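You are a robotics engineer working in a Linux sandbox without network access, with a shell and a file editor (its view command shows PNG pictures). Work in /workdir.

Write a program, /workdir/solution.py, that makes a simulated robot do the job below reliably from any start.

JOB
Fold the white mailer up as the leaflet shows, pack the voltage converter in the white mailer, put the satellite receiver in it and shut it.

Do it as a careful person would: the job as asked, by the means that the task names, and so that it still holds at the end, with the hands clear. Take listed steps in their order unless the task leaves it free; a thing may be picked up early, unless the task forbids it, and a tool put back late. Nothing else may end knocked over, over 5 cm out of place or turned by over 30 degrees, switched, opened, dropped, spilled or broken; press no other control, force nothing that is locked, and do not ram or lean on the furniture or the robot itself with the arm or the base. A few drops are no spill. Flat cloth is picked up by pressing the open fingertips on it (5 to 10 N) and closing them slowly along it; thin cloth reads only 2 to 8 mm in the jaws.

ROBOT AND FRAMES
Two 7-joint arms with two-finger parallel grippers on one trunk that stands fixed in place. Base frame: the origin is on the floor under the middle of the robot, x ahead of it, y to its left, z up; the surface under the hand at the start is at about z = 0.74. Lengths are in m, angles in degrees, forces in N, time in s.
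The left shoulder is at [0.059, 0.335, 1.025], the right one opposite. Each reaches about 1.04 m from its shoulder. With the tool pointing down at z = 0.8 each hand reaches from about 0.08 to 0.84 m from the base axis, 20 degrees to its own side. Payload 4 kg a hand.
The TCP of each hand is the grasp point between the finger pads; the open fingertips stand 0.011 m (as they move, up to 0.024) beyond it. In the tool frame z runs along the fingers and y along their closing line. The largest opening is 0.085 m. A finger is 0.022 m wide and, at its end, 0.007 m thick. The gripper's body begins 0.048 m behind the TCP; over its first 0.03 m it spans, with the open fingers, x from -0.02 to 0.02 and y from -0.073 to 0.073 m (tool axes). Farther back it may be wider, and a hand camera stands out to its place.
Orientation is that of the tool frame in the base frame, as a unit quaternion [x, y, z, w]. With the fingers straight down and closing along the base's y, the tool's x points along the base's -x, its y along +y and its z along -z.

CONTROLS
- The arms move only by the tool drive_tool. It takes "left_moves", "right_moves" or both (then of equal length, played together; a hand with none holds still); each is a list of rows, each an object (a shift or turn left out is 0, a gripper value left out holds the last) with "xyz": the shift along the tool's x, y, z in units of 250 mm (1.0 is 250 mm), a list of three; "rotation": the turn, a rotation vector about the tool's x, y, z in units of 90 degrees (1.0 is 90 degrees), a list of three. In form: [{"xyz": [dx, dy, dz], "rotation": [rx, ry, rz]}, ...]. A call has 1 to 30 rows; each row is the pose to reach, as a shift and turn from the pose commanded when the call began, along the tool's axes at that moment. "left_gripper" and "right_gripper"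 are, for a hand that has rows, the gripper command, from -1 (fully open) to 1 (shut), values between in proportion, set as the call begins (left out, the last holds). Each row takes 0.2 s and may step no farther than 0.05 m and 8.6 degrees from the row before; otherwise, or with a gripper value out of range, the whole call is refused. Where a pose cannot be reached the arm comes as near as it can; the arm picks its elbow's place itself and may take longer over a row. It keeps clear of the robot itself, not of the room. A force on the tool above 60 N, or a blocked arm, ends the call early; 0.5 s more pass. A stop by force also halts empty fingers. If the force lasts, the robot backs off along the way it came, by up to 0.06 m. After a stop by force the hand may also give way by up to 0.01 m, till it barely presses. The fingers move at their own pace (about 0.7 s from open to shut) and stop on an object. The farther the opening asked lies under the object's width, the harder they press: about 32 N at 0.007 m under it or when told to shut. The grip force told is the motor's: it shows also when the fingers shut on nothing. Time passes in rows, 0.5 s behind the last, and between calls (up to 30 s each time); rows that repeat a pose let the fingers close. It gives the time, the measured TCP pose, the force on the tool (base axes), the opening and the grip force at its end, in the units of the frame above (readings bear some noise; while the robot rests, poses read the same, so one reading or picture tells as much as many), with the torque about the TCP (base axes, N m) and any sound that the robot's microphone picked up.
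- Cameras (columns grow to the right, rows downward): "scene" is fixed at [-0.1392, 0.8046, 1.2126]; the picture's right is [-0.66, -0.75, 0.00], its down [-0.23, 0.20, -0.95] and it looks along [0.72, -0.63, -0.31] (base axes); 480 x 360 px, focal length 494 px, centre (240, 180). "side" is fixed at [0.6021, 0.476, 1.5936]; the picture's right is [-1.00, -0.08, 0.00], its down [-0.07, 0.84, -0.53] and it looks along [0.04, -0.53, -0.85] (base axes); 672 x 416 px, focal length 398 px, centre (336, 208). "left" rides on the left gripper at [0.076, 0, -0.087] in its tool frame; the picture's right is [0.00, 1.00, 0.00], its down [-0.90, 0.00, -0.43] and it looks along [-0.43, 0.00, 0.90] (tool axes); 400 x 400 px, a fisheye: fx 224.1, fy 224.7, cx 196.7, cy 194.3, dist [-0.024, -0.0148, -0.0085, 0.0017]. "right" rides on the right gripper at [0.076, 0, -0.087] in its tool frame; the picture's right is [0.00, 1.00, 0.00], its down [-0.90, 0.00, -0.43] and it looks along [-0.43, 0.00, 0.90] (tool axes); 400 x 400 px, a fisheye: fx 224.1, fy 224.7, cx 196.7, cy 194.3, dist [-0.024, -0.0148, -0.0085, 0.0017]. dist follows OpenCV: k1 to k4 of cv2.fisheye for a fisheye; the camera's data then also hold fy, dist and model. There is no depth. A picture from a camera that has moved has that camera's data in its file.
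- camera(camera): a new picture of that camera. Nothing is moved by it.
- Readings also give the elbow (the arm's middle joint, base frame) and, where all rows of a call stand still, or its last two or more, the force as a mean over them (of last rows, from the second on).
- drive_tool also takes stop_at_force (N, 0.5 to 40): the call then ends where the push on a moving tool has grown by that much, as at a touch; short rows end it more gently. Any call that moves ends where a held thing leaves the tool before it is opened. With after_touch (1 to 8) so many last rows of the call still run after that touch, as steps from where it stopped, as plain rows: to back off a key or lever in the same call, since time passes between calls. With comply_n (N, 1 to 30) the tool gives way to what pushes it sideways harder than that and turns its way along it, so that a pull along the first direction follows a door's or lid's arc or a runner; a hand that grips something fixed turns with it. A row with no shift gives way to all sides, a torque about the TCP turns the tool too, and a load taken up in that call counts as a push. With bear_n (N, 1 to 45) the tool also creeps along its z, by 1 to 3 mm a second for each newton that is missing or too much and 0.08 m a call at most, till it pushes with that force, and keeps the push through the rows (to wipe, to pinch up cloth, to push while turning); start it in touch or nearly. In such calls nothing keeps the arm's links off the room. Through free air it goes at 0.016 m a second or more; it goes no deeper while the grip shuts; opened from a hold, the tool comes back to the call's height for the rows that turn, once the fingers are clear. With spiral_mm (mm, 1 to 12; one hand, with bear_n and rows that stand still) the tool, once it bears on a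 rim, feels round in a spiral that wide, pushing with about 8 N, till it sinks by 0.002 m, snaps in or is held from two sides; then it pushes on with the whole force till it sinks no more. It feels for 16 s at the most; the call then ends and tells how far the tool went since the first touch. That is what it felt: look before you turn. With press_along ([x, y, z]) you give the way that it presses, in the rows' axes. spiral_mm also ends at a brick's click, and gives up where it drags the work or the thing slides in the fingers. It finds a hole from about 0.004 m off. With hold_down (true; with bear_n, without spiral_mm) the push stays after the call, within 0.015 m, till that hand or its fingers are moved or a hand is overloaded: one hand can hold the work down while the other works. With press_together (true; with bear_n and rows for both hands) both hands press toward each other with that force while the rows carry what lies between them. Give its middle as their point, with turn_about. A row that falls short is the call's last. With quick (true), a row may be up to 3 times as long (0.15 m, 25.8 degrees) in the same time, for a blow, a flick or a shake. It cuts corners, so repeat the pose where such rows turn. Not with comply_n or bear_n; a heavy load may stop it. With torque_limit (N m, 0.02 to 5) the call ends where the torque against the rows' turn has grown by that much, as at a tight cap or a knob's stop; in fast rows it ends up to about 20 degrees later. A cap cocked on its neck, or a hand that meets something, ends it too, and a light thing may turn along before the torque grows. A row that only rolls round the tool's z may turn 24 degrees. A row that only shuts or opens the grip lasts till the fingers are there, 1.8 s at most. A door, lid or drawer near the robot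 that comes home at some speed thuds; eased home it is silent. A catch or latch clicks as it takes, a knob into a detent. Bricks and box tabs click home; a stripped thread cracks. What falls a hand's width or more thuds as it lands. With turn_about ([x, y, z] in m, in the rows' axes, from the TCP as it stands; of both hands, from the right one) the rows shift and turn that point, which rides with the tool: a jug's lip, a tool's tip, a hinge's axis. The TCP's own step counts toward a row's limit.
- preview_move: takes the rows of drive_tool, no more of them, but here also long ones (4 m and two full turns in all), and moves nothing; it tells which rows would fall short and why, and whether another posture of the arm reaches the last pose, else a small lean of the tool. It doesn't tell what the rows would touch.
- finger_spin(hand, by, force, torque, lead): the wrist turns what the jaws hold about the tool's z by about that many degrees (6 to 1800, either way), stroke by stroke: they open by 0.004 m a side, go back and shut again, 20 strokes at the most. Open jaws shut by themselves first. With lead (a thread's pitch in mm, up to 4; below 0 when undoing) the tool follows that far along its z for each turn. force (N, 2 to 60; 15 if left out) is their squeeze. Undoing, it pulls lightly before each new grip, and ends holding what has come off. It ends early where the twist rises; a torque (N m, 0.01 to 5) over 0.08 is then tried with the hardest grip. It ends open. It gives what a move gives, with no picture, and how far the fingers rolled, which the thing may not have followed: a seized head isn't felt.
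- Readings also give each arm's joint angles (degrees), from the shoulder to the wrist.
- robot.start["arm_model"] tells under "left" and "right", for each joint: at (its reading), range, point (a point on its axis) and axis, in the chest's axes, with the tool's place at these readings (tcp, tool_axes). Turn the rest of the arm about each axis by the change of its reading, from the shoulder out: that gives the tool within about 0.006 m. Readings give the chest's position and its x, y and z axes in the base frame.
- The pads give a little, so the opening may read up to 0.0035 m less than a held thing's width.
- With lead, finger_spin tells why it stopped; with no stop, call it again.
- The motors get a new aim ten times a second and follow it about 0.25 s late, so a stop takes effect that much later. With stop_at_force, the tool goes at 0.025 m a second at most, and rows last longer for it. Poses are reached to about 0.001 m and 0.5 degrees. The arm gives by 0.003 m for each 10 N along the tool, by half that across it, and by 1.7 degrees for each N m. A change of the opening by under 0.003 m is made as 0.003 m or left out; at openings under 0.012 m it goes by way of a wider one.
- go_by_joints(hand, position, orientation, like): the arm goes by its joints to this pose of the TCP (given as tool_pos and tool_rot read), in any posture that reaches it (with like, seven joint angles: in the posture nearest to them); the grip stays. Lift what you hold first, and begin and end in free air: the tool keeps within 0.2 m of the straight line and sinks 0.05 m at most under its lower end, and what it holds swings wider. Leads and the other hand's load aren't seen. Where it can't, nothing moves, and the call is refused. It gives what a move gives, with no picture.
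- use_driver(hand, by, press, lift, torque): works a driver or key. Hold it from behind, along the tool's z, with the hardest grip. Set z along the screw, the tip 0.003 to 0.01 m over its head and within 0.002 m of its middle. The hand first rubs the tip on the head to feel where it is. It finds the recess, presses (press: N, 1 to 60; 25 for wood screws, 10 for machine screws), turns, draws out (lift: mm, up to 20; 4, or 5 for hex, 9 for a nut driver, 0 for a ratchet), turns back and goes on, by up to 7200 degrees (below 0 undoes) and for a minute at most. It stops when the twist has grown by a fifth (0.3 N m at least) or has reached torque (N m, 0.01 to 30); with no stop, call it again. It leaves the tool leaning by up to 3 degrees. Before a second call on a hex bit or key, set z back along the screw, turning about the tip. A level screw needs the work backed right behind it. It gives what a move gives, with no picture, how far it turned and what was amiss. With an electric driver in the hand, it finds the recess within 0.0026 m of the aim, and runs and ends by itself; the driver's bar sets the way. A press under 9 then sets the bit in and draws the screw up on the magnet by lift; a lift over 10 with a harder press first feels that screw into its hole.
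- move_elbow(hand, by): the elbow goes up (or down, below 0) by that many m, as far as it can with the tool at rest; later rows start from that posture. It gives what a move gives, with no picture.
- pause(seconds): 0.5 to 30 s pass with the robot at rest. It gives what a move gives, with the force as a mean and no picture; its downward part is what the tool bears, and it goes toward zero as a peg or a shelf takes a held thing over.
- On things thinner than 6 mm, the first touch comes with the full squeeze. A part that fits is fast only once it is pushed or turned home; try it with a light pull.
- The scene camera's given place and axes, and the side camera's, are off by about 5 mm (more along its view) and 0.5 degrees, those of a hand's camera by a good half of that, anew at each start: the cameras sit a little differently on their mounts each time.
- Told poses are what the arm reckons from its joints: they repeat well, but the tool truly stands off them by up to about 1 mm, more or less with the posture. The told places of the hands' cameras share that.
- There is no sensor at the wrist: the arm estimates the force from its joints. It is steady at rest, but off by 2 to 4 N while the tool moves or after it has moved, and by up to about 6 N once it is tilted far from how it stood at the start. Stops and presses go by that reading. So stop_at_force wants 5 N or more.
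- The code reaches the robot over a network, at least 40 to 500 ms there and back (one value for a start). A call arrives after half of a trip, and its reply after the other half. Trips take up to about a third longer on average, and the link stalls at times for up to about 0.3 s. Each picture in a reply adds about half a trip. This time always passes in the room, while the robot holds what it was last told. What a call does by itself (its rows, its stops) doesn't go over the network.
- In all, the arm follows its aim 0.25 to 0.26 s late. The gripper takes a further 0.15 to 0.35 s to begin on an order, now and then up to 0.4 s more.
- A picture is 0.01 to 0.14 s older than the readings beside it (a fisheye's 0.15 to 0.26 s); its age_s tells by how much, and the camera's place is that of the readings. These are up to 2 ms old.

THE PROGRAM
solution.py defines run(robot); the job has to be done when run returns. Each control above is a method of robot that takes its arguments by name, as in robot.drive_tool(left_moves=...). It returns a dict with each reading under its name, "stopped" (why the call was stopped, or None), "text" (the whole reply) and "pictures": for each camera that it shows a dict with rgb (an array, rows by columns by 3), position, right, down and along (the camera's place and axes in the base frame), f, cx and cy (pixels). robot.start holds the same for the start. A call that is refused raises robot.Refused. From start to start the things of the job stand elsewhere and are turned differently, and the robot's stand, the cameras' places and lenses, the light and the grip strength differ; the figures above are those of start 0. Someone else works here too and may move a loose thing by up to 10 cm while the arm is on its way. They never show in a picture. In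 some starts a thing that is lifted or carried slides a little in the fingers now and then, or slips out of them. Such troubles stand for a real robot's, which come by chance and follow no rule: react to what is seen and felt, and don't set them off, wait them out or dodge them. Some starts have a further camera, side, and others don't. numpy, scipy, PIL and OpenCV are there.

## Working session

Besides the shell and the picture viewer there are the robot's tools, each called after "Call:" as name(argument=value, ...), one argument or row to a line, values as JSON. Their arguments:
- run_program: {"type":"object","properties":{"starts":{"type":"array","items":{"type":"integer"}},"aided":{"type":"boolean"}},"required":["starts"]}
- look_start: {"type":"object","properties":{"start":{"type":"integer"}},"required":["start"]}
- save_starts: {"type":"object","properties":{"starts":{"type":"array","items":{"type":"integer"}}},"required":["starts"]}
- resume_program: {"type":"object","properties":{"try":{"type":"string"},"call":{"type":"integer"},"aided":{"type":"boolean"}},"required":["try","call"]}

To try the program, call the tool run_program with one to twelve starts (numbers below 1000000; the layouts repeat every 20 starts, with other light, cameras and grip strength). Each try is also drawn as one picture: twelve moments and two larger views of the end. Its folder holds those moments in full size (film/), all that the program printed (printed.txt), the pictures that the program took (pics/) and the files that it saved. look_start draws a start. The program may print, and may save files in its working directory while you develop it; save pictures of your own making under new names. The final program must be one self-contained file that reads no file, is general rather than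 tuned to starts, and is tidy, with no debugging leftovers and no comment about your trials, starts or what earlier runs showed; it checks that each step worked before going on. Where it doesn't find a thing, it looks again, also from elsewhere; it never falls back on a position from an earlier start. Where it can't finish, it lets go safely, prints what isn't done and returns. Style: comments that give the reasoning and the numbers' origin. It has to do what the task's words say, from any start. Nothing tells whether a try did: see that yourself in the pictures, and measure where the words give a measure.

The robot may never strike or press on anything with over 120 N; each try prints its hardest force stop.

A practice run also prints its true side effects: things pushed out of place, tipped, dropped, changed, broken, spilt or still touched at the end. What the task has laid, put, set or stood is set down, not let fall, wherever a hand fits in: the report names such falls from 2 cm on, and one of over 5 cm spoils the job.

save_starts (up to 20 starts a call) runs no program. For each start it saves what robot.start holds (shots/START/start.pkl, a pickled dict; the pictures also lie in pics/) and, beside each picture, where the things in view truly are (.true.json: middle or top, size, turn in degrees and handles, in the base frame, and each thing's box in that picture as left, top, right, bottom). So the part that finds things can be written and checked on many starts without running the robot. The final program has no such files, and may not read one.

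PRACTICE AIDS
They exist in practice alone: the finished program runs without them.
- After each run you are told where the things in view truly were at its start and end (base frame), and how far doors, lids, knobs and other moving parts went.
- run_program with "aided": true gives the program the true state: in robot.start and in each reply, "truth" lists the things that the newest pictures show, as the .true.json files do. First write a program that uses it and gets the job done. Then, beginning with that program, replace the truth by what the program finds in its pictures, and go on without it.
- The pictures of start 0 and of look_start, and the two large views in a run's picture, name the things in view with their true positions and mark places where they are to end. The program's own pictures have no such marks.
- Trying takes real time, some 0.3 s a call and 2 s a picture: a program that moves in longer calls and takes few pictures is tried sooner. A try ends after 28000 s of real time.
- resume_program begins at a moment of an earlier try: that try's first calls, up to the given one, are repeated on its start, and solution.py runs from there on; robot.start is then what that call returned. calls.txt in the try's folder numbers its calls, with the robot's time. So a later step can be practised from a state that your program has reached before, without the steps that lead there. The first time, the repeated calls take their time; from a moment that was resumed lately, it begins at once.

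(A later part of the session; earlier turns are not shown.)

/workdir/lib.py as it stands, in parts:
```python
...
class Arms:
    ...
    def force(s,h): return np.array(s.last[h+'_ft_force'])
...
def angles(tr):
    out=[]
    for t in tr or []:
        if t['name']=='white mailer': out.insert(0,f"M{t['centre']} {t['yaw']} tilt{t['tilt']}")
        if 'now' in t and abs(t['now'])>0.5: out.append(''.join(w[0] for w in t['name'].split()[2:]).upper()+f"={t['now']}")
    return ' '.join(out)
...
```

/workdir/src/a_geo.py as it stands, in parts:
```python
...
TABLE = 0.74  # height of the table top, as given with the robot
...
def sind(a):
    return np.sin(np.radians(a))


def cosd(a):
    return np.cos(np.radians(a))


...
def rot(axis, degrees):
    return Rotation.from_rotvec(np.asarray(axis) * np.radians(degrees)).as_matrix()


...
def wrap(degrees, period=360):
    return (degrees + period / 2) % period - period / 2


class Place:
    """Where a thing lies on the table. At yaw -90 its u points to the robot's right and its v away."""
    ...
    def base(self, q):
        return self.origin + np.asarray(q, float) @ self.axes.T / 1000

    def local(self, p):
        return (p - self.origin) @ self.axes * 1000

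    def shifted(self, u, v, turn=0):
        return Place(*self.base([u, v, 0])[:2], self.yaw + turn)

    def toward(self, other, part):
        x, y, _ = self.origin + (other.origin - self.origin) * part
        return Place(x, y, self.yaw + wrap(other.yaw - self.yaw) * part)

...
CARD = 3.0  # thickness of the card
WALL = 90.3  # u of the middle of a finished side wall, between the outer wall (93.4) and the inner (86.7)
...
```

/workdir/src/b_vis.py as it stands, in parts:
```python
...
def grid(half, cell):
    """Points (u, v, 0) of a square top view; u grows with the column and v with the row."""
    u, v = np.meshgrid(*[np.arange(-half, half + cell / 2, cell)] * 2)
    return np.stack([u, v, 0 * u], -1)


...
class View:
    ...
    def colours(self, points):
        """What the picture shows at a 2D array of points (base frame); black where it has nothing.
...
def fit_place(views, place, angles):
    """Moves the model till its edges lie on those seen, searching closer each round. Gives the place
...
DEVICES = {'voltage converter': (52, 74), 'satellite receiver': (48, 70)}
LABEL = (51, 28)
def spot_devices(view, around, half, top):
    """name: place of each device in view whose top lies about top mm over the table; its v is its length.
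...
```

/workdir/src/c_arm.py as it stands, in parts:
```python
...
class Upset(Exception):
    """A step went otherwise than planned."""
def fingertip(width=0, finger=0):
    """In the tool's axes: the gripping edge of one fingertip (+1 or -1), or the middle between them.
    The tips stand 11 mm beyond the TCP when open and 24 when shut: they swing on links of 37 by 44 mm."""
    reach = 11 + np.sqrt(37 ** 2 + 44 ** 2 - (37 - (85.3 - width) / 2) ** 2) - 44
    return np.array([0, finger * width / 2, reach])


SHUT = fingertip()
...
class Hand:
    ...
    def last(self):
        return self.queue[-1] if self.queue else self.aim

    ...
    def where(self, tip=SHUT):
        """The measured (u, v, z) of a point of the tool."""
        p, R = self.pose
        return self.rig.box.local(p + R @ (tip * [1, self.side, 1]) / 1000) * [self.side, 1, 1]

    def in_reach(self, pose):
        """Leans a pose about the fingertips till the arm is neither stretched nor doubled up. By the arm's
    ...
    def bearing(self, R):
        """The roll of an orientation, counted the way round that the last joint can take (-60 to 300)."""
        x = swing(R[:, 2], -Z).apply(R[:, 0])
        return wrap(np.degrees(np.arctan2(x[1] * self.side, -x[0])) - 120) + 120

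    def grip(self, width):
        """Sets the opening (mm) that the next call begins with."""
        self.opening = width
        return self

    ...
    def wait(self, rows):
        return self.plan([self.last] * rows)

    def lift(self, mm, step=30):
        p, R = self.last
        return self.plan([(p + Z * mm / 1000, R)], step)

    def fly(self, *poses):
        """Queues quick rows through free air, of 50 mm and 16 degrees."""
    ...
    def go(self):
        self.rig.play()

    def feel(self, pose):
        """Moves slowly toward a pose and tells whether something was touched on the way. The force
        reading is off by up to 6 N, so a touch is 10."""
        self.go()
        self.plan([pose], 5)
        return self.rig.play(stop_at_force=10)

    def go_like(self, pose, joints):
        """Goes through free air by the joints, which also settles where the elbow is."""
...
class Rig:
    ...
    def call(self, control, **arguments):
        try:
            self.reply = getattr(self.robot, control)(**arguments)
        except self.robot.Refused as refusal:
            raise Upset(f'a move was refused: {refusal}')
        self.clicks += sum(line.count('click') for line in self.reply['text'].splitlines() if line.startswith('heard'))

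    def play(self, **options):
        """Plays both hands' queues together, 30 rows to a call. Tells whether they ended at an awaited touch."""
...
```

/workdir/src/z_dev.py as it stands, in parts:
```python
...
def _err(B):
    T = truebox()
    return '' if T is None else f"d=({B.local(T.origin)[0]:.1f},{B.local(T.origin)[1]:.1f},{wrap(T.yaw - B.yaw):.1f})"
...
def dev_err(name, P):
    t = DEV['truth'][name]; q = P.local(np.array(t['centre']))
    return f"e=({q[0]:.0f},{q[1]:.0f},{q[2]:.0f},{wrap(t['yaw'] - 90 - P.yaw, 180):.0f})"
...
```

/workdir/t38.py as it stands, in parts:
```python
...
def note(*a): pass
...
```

View /workdir/runs/087_start58/film.png

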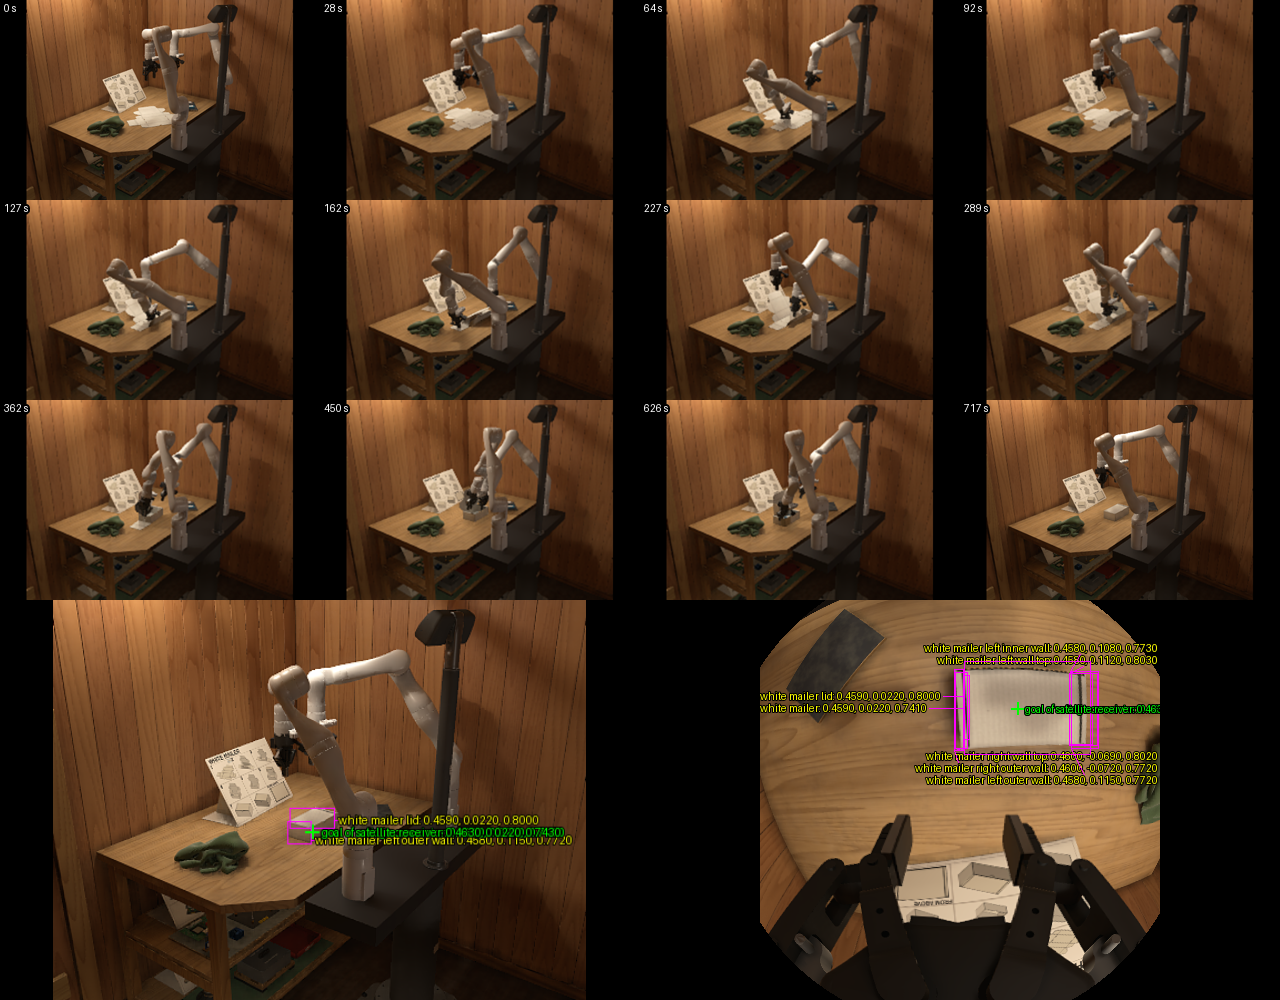

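```bash
cd /workdir && ls src && cat > src/e_fold.py <<'E'


# -------------------------------------------------------------------------------- folding moves

def home(hand):
    """Clear of the upright lid and flap (220 mm), with the camera on the mailer."""
    return hand.at(100, 55, 245, roll=5)


def aside(hand):
    """Out of the other hand's way."""
    return hand.at(230, -20, 200, fwd=10, roll=30)


def before_lid(hand):
    """Over the box's front corner, from where the hand can go down without brushing the lid."""
    return hand.at(105, -50, 235, fwd=15)


def drag(rig, goal):
    """Slides the blank with a fingertip of each hand on its outer walls. Aimed 4 mm under the card's
    face, each presses with about 10 N; the pads hold the card better than the table does."""
    start = rig.box

    def at(hand, place, z):
        # Close to the robot the arm would double up, so there the wrist leans away instead.
        near = min(p.base([140 * hand.side, 0, 0])[0] for p in (start, goal)) < 0.39
        return hand.at(140, 0, z, 10, -15 if near else 10, yaw=-hand.side * wrap(place.yaw + 90),
                       tip=SHUT + [-11 if near else 11, -7.6, 0], place=place)  # the pad's lowest corner

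    for hand in rig.hands:
        hand.grip(0).fly(at(hand, start, 110), at(hand, start, 25))
    rig.play()
    n = 1 + int(max(np.linalg.norm(start.local(goal.origin)) / 12, abs(wrap(goal.yaw - start.yaw)) / 3))
    for hand in rig.hands:
        hand.plan([at(hand, start, 6)], 10).plan([at(hand, start, -1)], 3)
    rig.play()
    note(rig.left, 'drag')
    for hand in rig.hands:
        hand.plan([at(hand, start.toward(goal, k / n), -1) for k in range(1, n + 1)]).wait(1)
        hand.plan([at(hand, goal, 8)], 4).plan([at(hand, goal, 80)])
    rig.play()
    rig.box = goal


def press(hand, newtons, gap, stiffness=2.4):
    """From gap mm above a surface, sinks the aim till the arm's give makes this force. Arm and wrist
    together give 1 mm for 2.4 N; going 60 % of the way first keeps a stiffer posture from overshooting."""
    hand.lift(-gap, 10).lift(-0.6 * newtons / stiffness, 4).go()
    for _ in range(3):
        if hand.load > newtons - 4:
            return
        hand.lift(-min((newtons - hand.load) / stiffness, 9), 4).go()
    if hand.load < newtons - 10:
        raise Upset('nothing bears the hand')


def hold_flat(hand, u, v, out):
    """Pins the card to the table with the outer edge of the shut fingers. One spot has to keep the
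    blank from turning too, hence 45 N, which is still well short of the 60 that stop a call."""
    tip = SHUT + [0, -7.5, 0]
    hand.grip(0).fly(hand.at(u + 10, v, 90, out, tip=tip), hand.at(u, v, 25, out, tip=tip)).go()
    press(hand, 45, 25 - CARD)


def let_go(hand, z=90):
    """Takes a holding hand straight up, slowly while it still presses."""
    hand.lift(15, 8)
    hand.lift(z - hand.rig.box.local(hand.last[0])[2] + SHUT[2], 40)


def hook(hand, edge, normal, hinge_normal, radius, passes, repeats, **tool):
    """Starts a flat panel up, as no finger fits under it: a pad pushes against its edge and rises,
    taking it along by friction. The crease keeps enough of that for a fingertip to get behind.

    edge is the spot (u, v), radius mm from the hinge; both normals point outward. A pass is (height,
    push, more): the pad is aimed push mm into the edge, and more on the way up; the arm gives 1 mm
    sideways for 1.5 N. The last pass is repeated if the edge slips off. Gives where the edge was felt."""
    edge, normal, hinge_normal = (np.array([*q, 0.0]) for q in (edge, normal, hinge_normal))
    tip, raised = tool['tip'], 0
    sunk = -2.2 * Z  # the edge is only 3 mm high, so the tip has to slide on the table itself

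    def plan(points, step=40):
        return hand.plan([hand.at(*q, **tool) for q in points], step)

    def arc(z):
        r = radius - 0.7 * push
        inward = np.sqrt(r * r - raised ** 2) - np.sqrt(r * r - z * z)
        return edge - (push + more * min(z / 50, 1)) * normal - inward * hinge_normal + (z - raised) * Z

    hand.fly(hand.at(*edge + 7 * normal + 40 * Z, **tool)).go()
    for height, push, more in passes + passes[-1:] * repeats:
        plan([edge + 7 * normal + z * Z for z in (20, 10, 5, 2.5, 1, 0)] + [edge + 6 * normal + sunk] * 2)
        plan([edge - d * normal + sunk for d in [*np.arange(-4, push, 2), push]] + [edge - push * normal]).go()
        # How far the hand lags behind its aim tells the push, and the edge's place, better than the force does.
        aimed = -push
        for _ in range(3):
            lag = (hand.where(tip) - edge) @ normal - aimed
            if abs(lag - push) < 1.2:
                break
            aimed -= push - lag
            plan([edge + aimed * normal + sunk, edge + aimed * normal]).go()
        else:
            raise Upset('no edge was felt')
        note(hand, f'hook lag={lag:.1f} aimed={aimed:.1f}', tip)
        edge = edge + (aimed + lag) * normal
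        rise = [*np.arange(raised + 1, raised + 10), *np.arange(raised + 10, 30, 2),
                *np.arange(max(30, raised + 10), height, 4), height]  # slowest where the grip is newest
        plan([arc(z) for z in rise]).go()
        lag = (hand.where(tip) - arc(height)) @ hinge_normal
        note(hand, f'hooktop lag={lag:.1f}', tip)
        low = arc(0.32 * height)  # about where the crease holds the panel, so that it does not snap down
        plan([arc(0.78 * height), arc(0.53 * height), low, low + (push + more + 7) * normal], 15)
        if lag > 1.2 and height == passes[-1][0]:  # the edge still pushed back at the top
            break
        raised = 0.04 * radius
    return edge


def front_wall(rig):
    """Hooks the front wall up, then pushes it over to 140 degrees with the inner face of the near finger.
    The other finger, wide open, stays over the floor."""
    hand, u, length, hinge = rig.right, 30, 60.5, -54
    tool = dict(fwd=3, roll=90, tip=fingertip(85, -1))
    angle, rig.angles['front'] = rig.angles.get('front', 0), 68  # where it springs back to

    def behind(a, back=0, up=0):
        if a < 90:  # the pad's face bears on the wall's rim; past upright, its tip on the wall's face
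            return hand.at(u, hinge - (length - 3.5) * cosd(a) - back, length * sind(a) - 12 + up, **tool)
        r = length - 12
        return hand.at(u, hinge + 1 - r * cosd(a) - 1.5 * sind(a), 2.5 + r * sind(a) - 1.5 * cosd(a), **tool)

    start = max(14, angle - 6)
    hand.grip(85).fly(hand.at(u + 60, -125, 120, **tool))
    if angle < 12:
        hinge = hook(hand, (u, hinge - length), (0, -1), (0, -1), length, [(29, 8, 1.5)], 2, **tool)[1] + length
    else:
        hand.fly(behind(start, 13, 50)).go()
    hand.plan([behind(start, 13, 1.5)] + [behind(a) for a in [*range(start, 138, 6), 140]], 10).go()
    note(hand, 'front fold', tool['tip'])
    hand.plan([behind(a) for a in range(140, 60, -12)] + [hand.at(u, -95, z, **tool) for z in (50, 100)], 20).go()


def back_wall(rig, top):
    """Swings back wall and lid up to the angle top, by the far edge of the right wing, 150 mm from
    the hinge and slanting by 19 degrees. A push there loads the lid's crease with only 60 % of what
    it puts on the wall's, so the lid stays straight although its crease is the weaker."""
    hand, radius = rig.right, 150
    tool = dict(fwd=-3, roll=90, tip=fingertip(85, 1))
    angle, rig.angles['back'] = rig.angles.get('back', 0), 0.55 * top - 13  # where it springs back to

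    def at(a, r, drop):
        return hand.at(114, 54 + r * cosd(a), r * sind(a) - drop, **tool)

    def behind(a):
        return at(a, radius - 0.5, 14) if a < 90 else at(a, radius - 14, 0)

    start = max(8, angle - 6)
    hand.grip(85)
    if angle < 12:
        hand.fly(hand.at(130, 150, 130, yaw=-19, **tool))
        passes = [(56, 4.5, 0), (98, 4, -0.5)]  # the first lifts the wing, so the second grips higher on the pad
        hook(hand, (108, 204.5), (sind(19), cosd(19)), (0, 1), radius + 0.5, passes, 1, yaw=-19, **tool)
    else:
        hand.fly(at(start, radius + 8, -70)).go()
    hand.plan([at(start, radius + 10, 14)], 20)
    hand.plan([behind(a) for a in [*range(start, top, 5), top]], 15).go()
    note(hand, 'back fold', tool['tip'])
    low = top / 2 - 12
    hand.plan([behind(a) for a in np.arange(top, low, -8)] + [at(low, radius, 14), at(low, radius, -56)], 25).go()


# (u, v, z, out, fwd) of the shut fingertips. They get behind an ear from outside and take it round on an
# arc of about 40 mm about its hinge, till it lies against its wall, which stands at some 65 degrees.
# At the back the wrist leans out and forward, to pass under the wing and before the lid.
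EAR_PATHS = {
    'back': [(158, 75, 80, 18, 18), (160, 88, 40, 19, 18), (154, 97, 24, 22, 18), (142, 98, 20, 26, 18),
             (141, 80, 21, 28, 18), (140, 70, 23, 28, 18), (136, 57, 27, 28, 17), (129, 45, 29, 28, 15),
             (120, 35, 30, 26, 12), (110, 28, 32, 23, 10), (99, 25, 34, 20, 8), (87, 27, 37, 17, 6),
             (75, 33, 39, 15, 4), (63, 42, 35, 15, 4), (54, 53, 29, 15, 4)],
    'front': [(130, -106, 80, 0, -6), (130, -106, 35, 0, -6), (131, -90, 32, 0, -5), (132, -75, 29, 0, -2),
              (131, -58, 28, 0, 2), (127, -45, 29, 0, 3), (120, -35, 30, 0, 4), (110, -28, 32, 0, 5),
              (99, -25, 34, 0, 6), (87, -27, 37, 2, 6), (76, -32, 39, 3, 6), (64, -41, 35, 4, 6), (55, -51, 30, 4, 6)],
}


def ear(hand, wall):
    """Overbends an ear and goes back the same way, till the ear rests at about a right angle."""
    keys = EAR_PATHS[wall]
    path = [hand.at(*key) for key in keys]
    hand.rig.angles.update({f'{hand.name} {wall} ear': 87, wall: 56})  # the last push opens the wall a little
    if wall == 'back':
        hand.fly(hand.at(165, 30, 170, 10, 10))
    hand.grip(0).fly(path[0]).go()
    hand.plan(path[1:4], 10).go()
    hand.plan(path[4:-4], 10).plan(path[-4:], 8).go()
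    note(hand, 'ear top')
    u, v, _, out, fwd = keys[-6]
    hand.plan(path[-2:-7:-1] + [hand.at(u + 8, v, 90, out, fwd)], 20).go()


def raise_side(hand):
    """Hooks a side's free edge up, between its tabs, then gets behind it and pushes it over the ears, so
    that the creases at the floor and at the wall's top both take a set. The side is 126 mm long, but as
    these creases bend, its edge swings on a radius of about 85."""
    width = 60
    tip = fingertip(width, -1)
    hand.grip(width).fly(hand.at(226, 0, 120, 4, tip=tip))
    hook(hand, (219, 0), (1, 0), (1, 0), 85, [(46.5, 5.5, 0)], 0, out=4, tip=tip + [0, 0, 0.5])

    def behind(a):  # the tip reaches 9 mm past the edge
        r, out = np.interp(a, [5, 20, 35, 70], [120, 113, 110, 108]), np.interp(a, [5, 30, 70], [8, 12, 15])
        return 93.4 + r * cosd(a) - 9 * sind(out), 1.5 + r * sind(a) - 9 * cosd(out), out, min(8, a / 7)

    def plan(keys, step):
        return hand.plan([hand.at(u, 0, z, out, fwd, tip=tip) for u, z, out, fwd in keys], step)

    over = [(110, 102, 17, 8), (95, 104, 20, 8), (78, 102, 23, 8), (62, 95, 25, 8), (53, 85, 25, 8)]
    plan([(226, 3, 8, 0)] + [behind(a) for a in [*range(5, 27, 3), *range(30, 71, 5)]], 12)
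    plan(over, 8).go()
    note(hand, 'side over', tip)
    plan(over[::-1] + [(140, 92, 15, 8), (165, 88, 10, 8)], 12)
    plan([(165, 135, 10, 8)], 25).go()


def hold_ears(hand):
    """The front and back wall lean outward, and a side wall only fits over their ears when they stand
    upright. So the open fingers come down on the two ears of the other side and press them to the floor,
    closing as the ears' tips come together; that rights both walls and pins the mailer too."""
    def at(z, width, fwd=0, v=0, u=90):
        return hand.at(u, v, z, fwd=fwd, roll=90, tip=fingertip(width))

    hand.grip(85).fly(at(100, 85, v=2)).go()
    hand.plan([at(70, 85, v=2), at(62, 85, v=2), at(57, 85, v=2)], 15).go()
    for width, z in ((60, 57), (40, 55)):
        hand.grip(width).plan([at(z, width)] * 2).go()
    hand.grip(20).plan([at(51, 20, 4, 2), at(48, 20, 8, 4, 88), at(45, 20, 10, 5, 88), at(43, 20, 10, 5, 88)]).go()
    note(hand, 'ears', fingertip(20))


def roll_side(hand):
    """The inner finger rolls the side over the ears and takes its edge down into the box, on an arc about
    the wall's top. Then the fingers stand astride the doubled wall. Keys are (u, z, out) of that finger."""
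    def plan(keys, width, step=40):
        return hand.plan([hand.at(u, 0, z, out, 8, tip=fingertip(width, 1)) for u, z, out in keys], step)

    hand.grip(50)
    if hand.rig.angles[hand.name + ' inner'] < 20:
        plan([(190, 135, 5), (190, 78, 5)], 50, 20)
        plan([(170, 80, 5), (150, 88, 5), (125, 100, 5), (105, 105, 10), (85, 105, 17), (66, 99, 25), (55, 86, 30)], 50, 8)
    else:  # a side that has been rolled before hangs lower
        plan([(160, 135, 5), (140, 95, 20)], 50, 20)
        plan([(112, 74, 30), (75, 72, 30)], 50, 8)
    plan([(52, 74, 30), (51, 62, 24), (49, 48, 14), (48, 34, 0)], 50, 6).go()
    note(hand, 'rolled', fingertip(50, 1))
    hand.grip(35)
    plan([(62, 26, 0)] * 3, 35).go()


def squeeze_side(hand):
    """Closes the fingers in steps, the outer one staying at the outer wall's face, till outer wall, ear
    and inner wall lie together: three layers, 9.6 mm. The tabs scrape over the floor meanwhile; if they
    stick, easing the grip and shutting it again works them along."""
    steps = [(24, 24), (19, 17), (16, 10), (13, 0)]  # the opening expected, and the one ordered
    for _ in range(12):
        for width, order in steps:
            hand.grip(order).plan([hand.at(95.5, 0, 21, fwd=8, tip=fingertip(width, -1))] * 3).go()
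        note(hand, 'squeeze', fingertip(hand.width, -1))
        if hand.width < 7:
            raise Upset('the side wall is not between the fingers')
        if hand.width < 12:
            return
        steps = [(hand.width + 4, hand.width + 4), (hand.width - 3, 0)]
    raise Upset('the inner wall does not come up to the outer one')


def latch_side(hand):
    """Pushes the inner wall down till its two tabs click into the floor, which takes up to 40 N. The hand
    leans by 45 degrees along the wall, so the palm bears on the wall's top (with the tips at z = 26) while
    the fingers keep the tabs over their slots. A full squeeze can push the tabs past the slots and a light
    one can leave them short, so several are tried."""
    rig = hand.rig

    def at(v, z, fwd=45):
        return hand.at(WALL, v, z, fwd=fwd)

    hand.grip(16).plan([at(0, 22, 8)] * 3 + [at(10, 27, 20), at(25, 33, 35), at(37, 36)], 10).go()
    if hand is rig.right:
        # Held only by its ears, the mailer may turn as the fingers slide along the wall: follow that turn.
        box = fit_place([rig.view(rig.left)], rig.box, rig.angles)[0]
        turn = np.clip(wrap(box.yaw - rig.box.yaw), 0, 7)
        note(None, f'skew {turn:.1f} {_err(box)}')
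        rig.box = rig.box.shifted(WALL, 20, turn).shifted(-WALL, -20)
    for order in (6, 0, 7.5, 4.5):
        # For a light squeeze the palm goes down first, so that the tabs drop in as they pass the slots.
        hand.plan([at(37, 36), at(37, 27), at(37, 12 if order else 27)], 5).go()
        hand.grip(order).wait(4).plan([at(37, 26)], 1).go()
        note(hand, f'shut {order} clicks={rig.clicks}')
        hand.plan([at(37, 12)], 3).go()
        for _ in range(5):
            limit = 34 if rig.clicks >= 2 else 51  # N; enough to seat them, or just short of the force stop
            if hand.load > limit - 2:
                break
            hand.lift(-min((limit - hand.load) / 2.2, 6), 2).go()
        hand.wait(3).plan([at(37, 22)], 5).go()
        note(hand, f'eased clicks={rig.clicks}')
        if rig.clicks >= 2:
            break
        hand.grip(16).plan([at(37, 26)] * 3)
    hand.go()
    hand.grip(25).plan([at(37, 26)] * 2 + [at(35, 36), at(25, 38, 35)], 12)
    hand.plan([at(5, 70, 30), at(-5, 90, 20)], 25).go()


def seat_side(hand):
    """Presses the top of a latched wall level, with the shut fingertips over the inner wall."""
    hand.grip(0).plan([hand.at(88, 0, 85, fwd=10)] * 2 + [hand.at(88, 0, 80, fwd=10)], 20)
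    press(hand, 33, 15, 1.8)  # the wall gives too
    note(hand, 'seated')
    hand.plan([hand.at(88, 0, 70, fwd=10)], 8)


def take_wall(hand, goal, depth, v=-10, z=42, fwd=22):
    """Pinches a finished side wall, slides the box to goal and presses it depth mm into the arm's give.
    The hand comes in from the front, leaning forward, to stay clear of the lid and its wing."""
    rig = hand.rig
    hand.grip(35).fly(before_lid(hand), hand.at(WALL, -40, 125, fwd=22)).go()
    hand.plan([hand.at(WALL, -22, 74, fwd=22)], 30)
    if hand.feel(hand.at(WALL, -14, 50, fwd=22)):
        raise Upset('a finger came down on the wall')
    hand.plan([hand.at(WALL, v, z, fwd=fwd)], 20).go()
    hand.grip(0).wait(1).go()
    if not 7 < hand.width < 12:
        raise Upset('the wall is not between the fingers')
    hand.plan([hand.at(WALL, v, z, fwd=fwd, place=rig.box.toward(goal, k / 4)) for k in range(1, 5)], 15)
    rig.box = goal
    hand.lift(-depth, 3).go()
    note(hand, 'pinch')


def leave_wall(hand, depth):
    hand.lift(depth, 4).go()
    hand.grip(28).wait(3).plan([hand.at(WALL, -20, 68, fwd=22), hand.at(WALL, -40, 125, fwd=22)], 30).go()
    hand.fly(before_lid(hand))


# (u, v, z, out, fwd, roll) of the shut fingertips: from behind a wing of the upright lid, on an arc of about
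# 40 mm about its hinge (u = 82, v = 54), till the wing lies on the lid. It then rests at a right angle.
WING_PATH = [(180, -10, 160, 10, 10, 30), (172, 78, 130, 14, 0, 15), (124, 78, 110, 28, 0), (120, 66.5, 106, 30, 0),
             (121.5, 51.5, 106, 30, 3), (116.6, 35, 106, 30, 6), (104.5, 22, 106, 28, 10), (91, 16, 106, 25, 15),
             (72, 16, 108, 20, 22), (54.5, 25.5, 110, 15, 28), (46.5, 36.5, 110, 12, 30), (44.5, 44, 110, 12, 30),
             (44, 49, 110, 12, 30)]


def wing(hand):
    path = [hand.at(*key) for key in WING_PATH]
    hand.rig.angles[hand.name + ' wing'] = 94
    hand.grip(0).fly(path[0]).go()
    hand.plan(path[1:3], 30).go()
    hand.plan(path[3:], 8).wait(4).go()
    note(hand, 'wing top')
    hand.plan(path[-2:-7:-1] + [hand.at(110, -5, 125, 25, 15), hand.at(130, -30, 150, 15, 15)], 15).go()


def on_flap(lid, flap, r):
    """(v, z) on the tuck flap's outer face, r mm from its hinge, with lid and flap at these angles.
    The lid is 104.5 mm long and hinges at v = 54, z = 62.5; the flap is 54.5 mm long."""
    a = lid + flap
    return (54 - 104.5 * sind(lid) - r * sind(a) + 1.5 * cosd(a),
            62.5 + 104.5 * cosd(lid) + r * cosd(a) + 1.5 * sind(a))


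def tuck_flap(rig):
    """Bends the flap on the upright lid. A push from behind would only shut the lid, so the fingertips bear
    down on the flap's rim, along the lid, and draw it forward by friction; each retry bears harder."""
    hand = rig.right
    lean, start = rig.angles.get('lid', 0), rig.angles.get('flap', 0)
    rig.angles['flap'] = 54  # where it springs back to from 110
    v, z = on_flap(lean, start, 54.5)
    deeper = 3.5 + 2 * rig.tries
    hand.grip(0).fly(hand.at(110, -30, 240, 10, 10), hand.at(0, 40, 250, 10, 10)).go()
    hand.plan([hand.at(0, v + 1, z + 5, 10, 10)], 15).plan([hand.at(0, v, z - deeper, 10, 10)], 2)
    for lid, flap in ((3, 8), (6, 17), (5, 30), (4, 50), (3, 70), (2, 90), (0, 110)):  # the lid gives a little
        v, z = on_flap(lean + lid, flap, 54.5)
        if flap > start:
            hand.plan([hand.at(0, v, z - deeper * (flap < 60), 10, 15 if flap < 100 else 25)], 6)
    hand.go()
    note(hand, 'flap')
    hand.plan([hand.at(0, -25, 170, 10, 20), hand.at(0, -25, 220, 10, 20)], 15).go()


def shut_lid(rig):
    """The left hand stands behind the box as a stop. The right hand's near finger curls the flap to 119
    degrees, so that its rim passes inside the front wall, and draws the lid down to 70, where the flap is
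    in. Then the far finger presses the lid home."""
    hand, stop = rig.right, rig.left
    lid, flap = rig.angles['lid'], rig.angles['flap'] + 6

    def behind(u, v, z):
        return stop.at(u, v, z, 50, -15, 180, 20)

    def front_finger(lid, flap, above=0, fwd=0):
        v, z = on_flap(lid, flap, 30)
        return hand.at(0, v, z + above, fwd=fwd + np.interp(lid, [30, 70], [-15, 24]), roll=90, tip=fingertip(40, -1))

    def rear_finger(lid, fwd, width=55, r=64):
        return hand.at(0, 54 - r * sind(lid) + 1.5 * cosd(lid), 62.5 + r * cosd(lid) + 1.5 * sind(lid),
                       fwd=fwd, roll=90, tip=fingertip(width, 1))

    stop.grip(0).fly(stop.at(190, 0, 140, 25, 10, 60), behind(150, 110, 90), behind(60, 95, 55))
    hand.grip(40).fly(hand.at(60, -10, 250, roll=60), front_finger(lid, flap, 40, 12)).go()
    stop.plan([behind(10, 73, 35)], 25).plan([behind(10, 66.3, 35)], 3)  # half a finger's width off the wall
    hand.plan([front_finger(lid, flap, 5)], 10).wait(3)
    hand.plan([front_finger(lid, a) for a in (30, 60, 90, 116) if a > flap], 8)
    hand.plan([front_finger(a, 119) for a in (15, 30, 45, 60, 65, 70) if a > lid], 8).go()
    note(hand, 'tucked')
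    rig.angles.update(lid=91, flap=88)
    hand.grip(55).plan([rear_finger(70, 24, 40), rear_finger(72, 18), rear_finger(74, 12)])
    hand.plan([rear_finger(80, 0), rear_finger(85, -5), rear_finger(97, -5)], 4).go()  # 97: some 15 N on it
    note(hand, 'lid down')
    hand.lift(100)
    stop.plan([behind(20, 85, 45), behind(150, 110, 110)], 30).go()
    stop.fly(stop.at(190, 0, 160, 25, 10, 60))
E
cat > src/f_pack.py <<'E'


# -------------------------------------------------------------------------------- packing moves

DEVICE_TOP = 26  # mm: between a device's top on the table (18) and on its board (30); the camera looks steeply


def elbow_in(hand, pose):
    """Joint angles like those that reach this pose with the elbow leaning inward, since there may be a
    wall close on the right. They only choose among postures, so they need not be exact."""
    (x, y, _), R = pose
    heading = np.degrees(np.arctan2(y + 0.335, x - 0.12))
    return [heading + 20, 35, 30, 100, -12, 45, 190 - hand.bearing(R) - heading]


def facing(thing, turn=0):
    """Of the two ways round to take a device, the one that the wrist can roll to."""
    return Place(thing.x, thing.y, wrap(thing.yaw + turn + 185, 180) - 185)


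def find_device(hand, name):
    """Looks down from several spots over the right hand's part of the table."""
    for x, y in ((0.52, -0.24), (0.66, -0.24), (0.42, -0.24), (0.58, -0.33)):
        spot = Place(x, y, -90)
        pose = hand.at(0, 0, 280, roll=30, place=spot)
        hand.go_like(pose, elbow_in(hand, pose))
        thing = spot_devices(hand.rig.view(hand), spot, 330, DEVICE_TOP).get(name)
        if thing:
            return thing
    raise Upset(f'the {name} is not to be seen')


def over(hand, place, size, v, z):
    """The pose over a device, with the fingers across this size of it."""
    return hand.in_reach(hand.at(0, v, z, fwd=10, tip=fingertip(size), place=place))


def hover(hand, name, thing, turn, size):
    """Opens the hand over a device, following it if it has moved. Gives the devices seen from there."""
    hand.grip(min(size + 22, 85)).wait(1).go()
    for _ in range(3):
        pose = over(hand, facing(thing, turn), size, 30, 120)
        hand.go_like(pose, elbow_in(hand, pose))
        things = spot_devices(hand.rig.view(hand), thing, 170, DEVICE_TOP)
        if name not in things:
            raise Upset(f'the {name} is no longer where it was')
        guess, thing = thing, things[name]
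        if facing(thing, turn).near(facing(guess, turn), 25, 20):
            break
    note(None, 'device ' + dev_err(name, thing))
    return things


def crowding(things, name):
    """How far a device must go along its u to leave 35 mm between it and the other. An open finger
    needs 26: it stands 11 mm off, is 7.6 mm thick at its tip, and gets thicker above."""
    for other in things.keys() - {name}:
        points = things[name].local(things[other].base(grid(1, 0.1) * [*DEVICES[other], 0] / 2))
        u = points[np.abs(points[..., 1]) < 20, 0]
        gap = np.abs(u).min(initial=np.inf) - DEVICES[name][0] / 2
        if gap < 26:
            return (gap - 35) * np.sign(u.mean())
    return 0


def take(hand, name, place, size):
    """Feels for what a device lies on, the board (12 mm) or the table, and shuts the fingers across
    this size of it, 6 mm above that. Gives their height."""
    hand.plan([over(hand, place, size, 0, z) for z in (60, 36)], 30)
    hand.feel(over(hand, place, size, 0, -4))
    ground = min(hand.where(fingertip(hand.width, finger))[2] for finger in (-1, 1)) - 2
    note(hand, f'felt {ground:.1f}', fingertip(hand.width))
    if ground > 18:
        raise Upset(f'a finger came down on the {name}')
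    z = max(ground, 0) + 6
    hand.plan([over(hand, place, size, 0, z)], 5).go()
    hand.grip(0).wait(1).go()
    note(hand, 'gripped')
    if abs(hand.width - size) > 3:
        raise Upset(f'the fingers missed the {name}')
    return z


def off_centre(hand, name):
    """How far the held device's middle lies beyond the fingertips, away from the camera: along a strip
    between the fingers, the stretch of a label's length with the most fine detail is the label."""
    p, R = hand.pose
    x, y, z = p + R @ fingertip(hand.width) / 1000
    tips = Place(x, y, np.degrees(np.arctan2(-R[1, 1], -R[0, 1])))
    points = grid(70, 1)[:, 54:-54] + [0, 0, 1000 * (z - TABLE) + 12]
    light = np.log(hand.rig.view(hand).colours(tips.base(points)).sum(-1) + 30)
    detail = np.abs(light - cv2.GaussianBlur(light, (7, 1), 1.5)).mean(1)
    off = np.convolve(detail, np.ones(LABEL[0]), 'same').argmax() - 70
    note(None, f'held {off} ' + dev_err(name, tips))
    return off


def pick(hand, name, thing):
    """Takes a device across its width. Where the other leaves no room, first moves it off by its ends."""
    width, length = DEVICES[name]
    things = hover(hand, name, thing, 0, width)
    away = crowding(things, name)
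    if away:
        thing = things[name].shifted(away, 0)
        place = facing(hover(hand, name, things[name], 90, length)[name], 90)
        z = take(hand, name, place, length)
        goal = Place(thing.x, thing.y, place.yaw)
        hand.plan([over(hand, at, length, 0, z + up) for at, up in ((place, 4), (goal, 4), (goal, -1))], 10).go()
        hand.grip(85).wait(2).plan([over(hand, goal, length, 0, 100)], 20).go()
        things = hover(hand, name, thing, 0, width)
    place = facing(things[name])
    take(hand, name, place, width)
    if abs(off_centre(hand, name)) > 6:
        raise Upset(f'the {name} is not held by its middle')
    hand.carrying = True
    hand.plan([over(hand, place, width, 0, 52)], 20).go()


def carry(hand, name):
    """Brings a device beside the box, well clear of the lid's wing. It passes over the other device
    (30 mm) but stays under 50 mm, so that it comes to no harm if it slips out."""
    tip = fingertip(DEVICES[name][0])
    v = np.clip(hand.where()[1], -15, 120)
    hand.fly(*[hand.at(*key, 55, fwd=10, tip=tip) for key in ((255, v), (255, -15), (200, -15))]).go()


def lay_in(hand, name, u):
    """Lifts a device over the side wall and sets it down on the floor at u. The hand leans toward the
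    box's middle, as its body is wider than the gap between the device and the wall."""
    rig, width, tilt = hand.rig, DEVICES[name][0], -u / 3
    tip = fingertip(width)
    if abs(off_centre(hand, name)) > 11:  # the floor leaves 15 mm at each end
        raise Upset(f'the {name} has slid in the fingers')

    def at(part, v, z):
        R = rig.box.axes @ rot(Y, tilt) @ rig.box.axes.T @ hand.at(u * part, v, z, fwd=10)[1]
        return rig.box.base([u * part, v, z]) - R @ tip / 1000, R

    hand.plan([hand.at(180, -12, 97, fwd=10, tip=tip), hand.at(100, -12, 97, fwd=10, tip=tip), at(0.6, -8, 97)])
    hand.plan([at(0.7, -2, 60), at(1, 3, 38)], 20)
    hand.feel(at(1, 3, CARD + 6 + width / 2 * sind(abs(tilt))))  # there its lower edge meets the floor
    note(hand, 'set ' + dev_err(name, rig.box), tip)
    if abs(hand.width - width) > 3:
        raise Upset(f'the {name} slipped out')
    hand.carrying = False
    hand.grip(width + 5).wait(2).go()
    hand.plan([at(0.95, 3, 38), at(0.7, -2, 60), at(0.6, -8, 110), hand.at(120, -30, 160, fwd=10, tip=tip)], 30).go()


def pattern(views, box, u):
    """How much the brightness varies along u at this spot in the box. A device's label and rim give
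    0.05 and more, the bare floor under 0.02; the shadows of the lid and walls run along u."""
    contrasts = []
    for view in views[:2]:
        light = np.log(view.colours(box.base(grid(30, 1)[:, 8:-8] + [u, 3, 21])).sum(-1) + 10)
        detail = cv2.GaussianBlur(light, (0, 0), 1) - cv2.GaussianBlur(light, (0, 0), 4, sigmaY=1)
        contrasts.append(detail[8:-8, 8:-8].std())
    note(None, f'contrast {np.round(contrasts, 3)}')
    return max(contrasts)
E
```

```text
a_geo.py
b_vis.py
c_arm.py
e_fold.py
f_pack.py
g_job.py
z_dev.py
```

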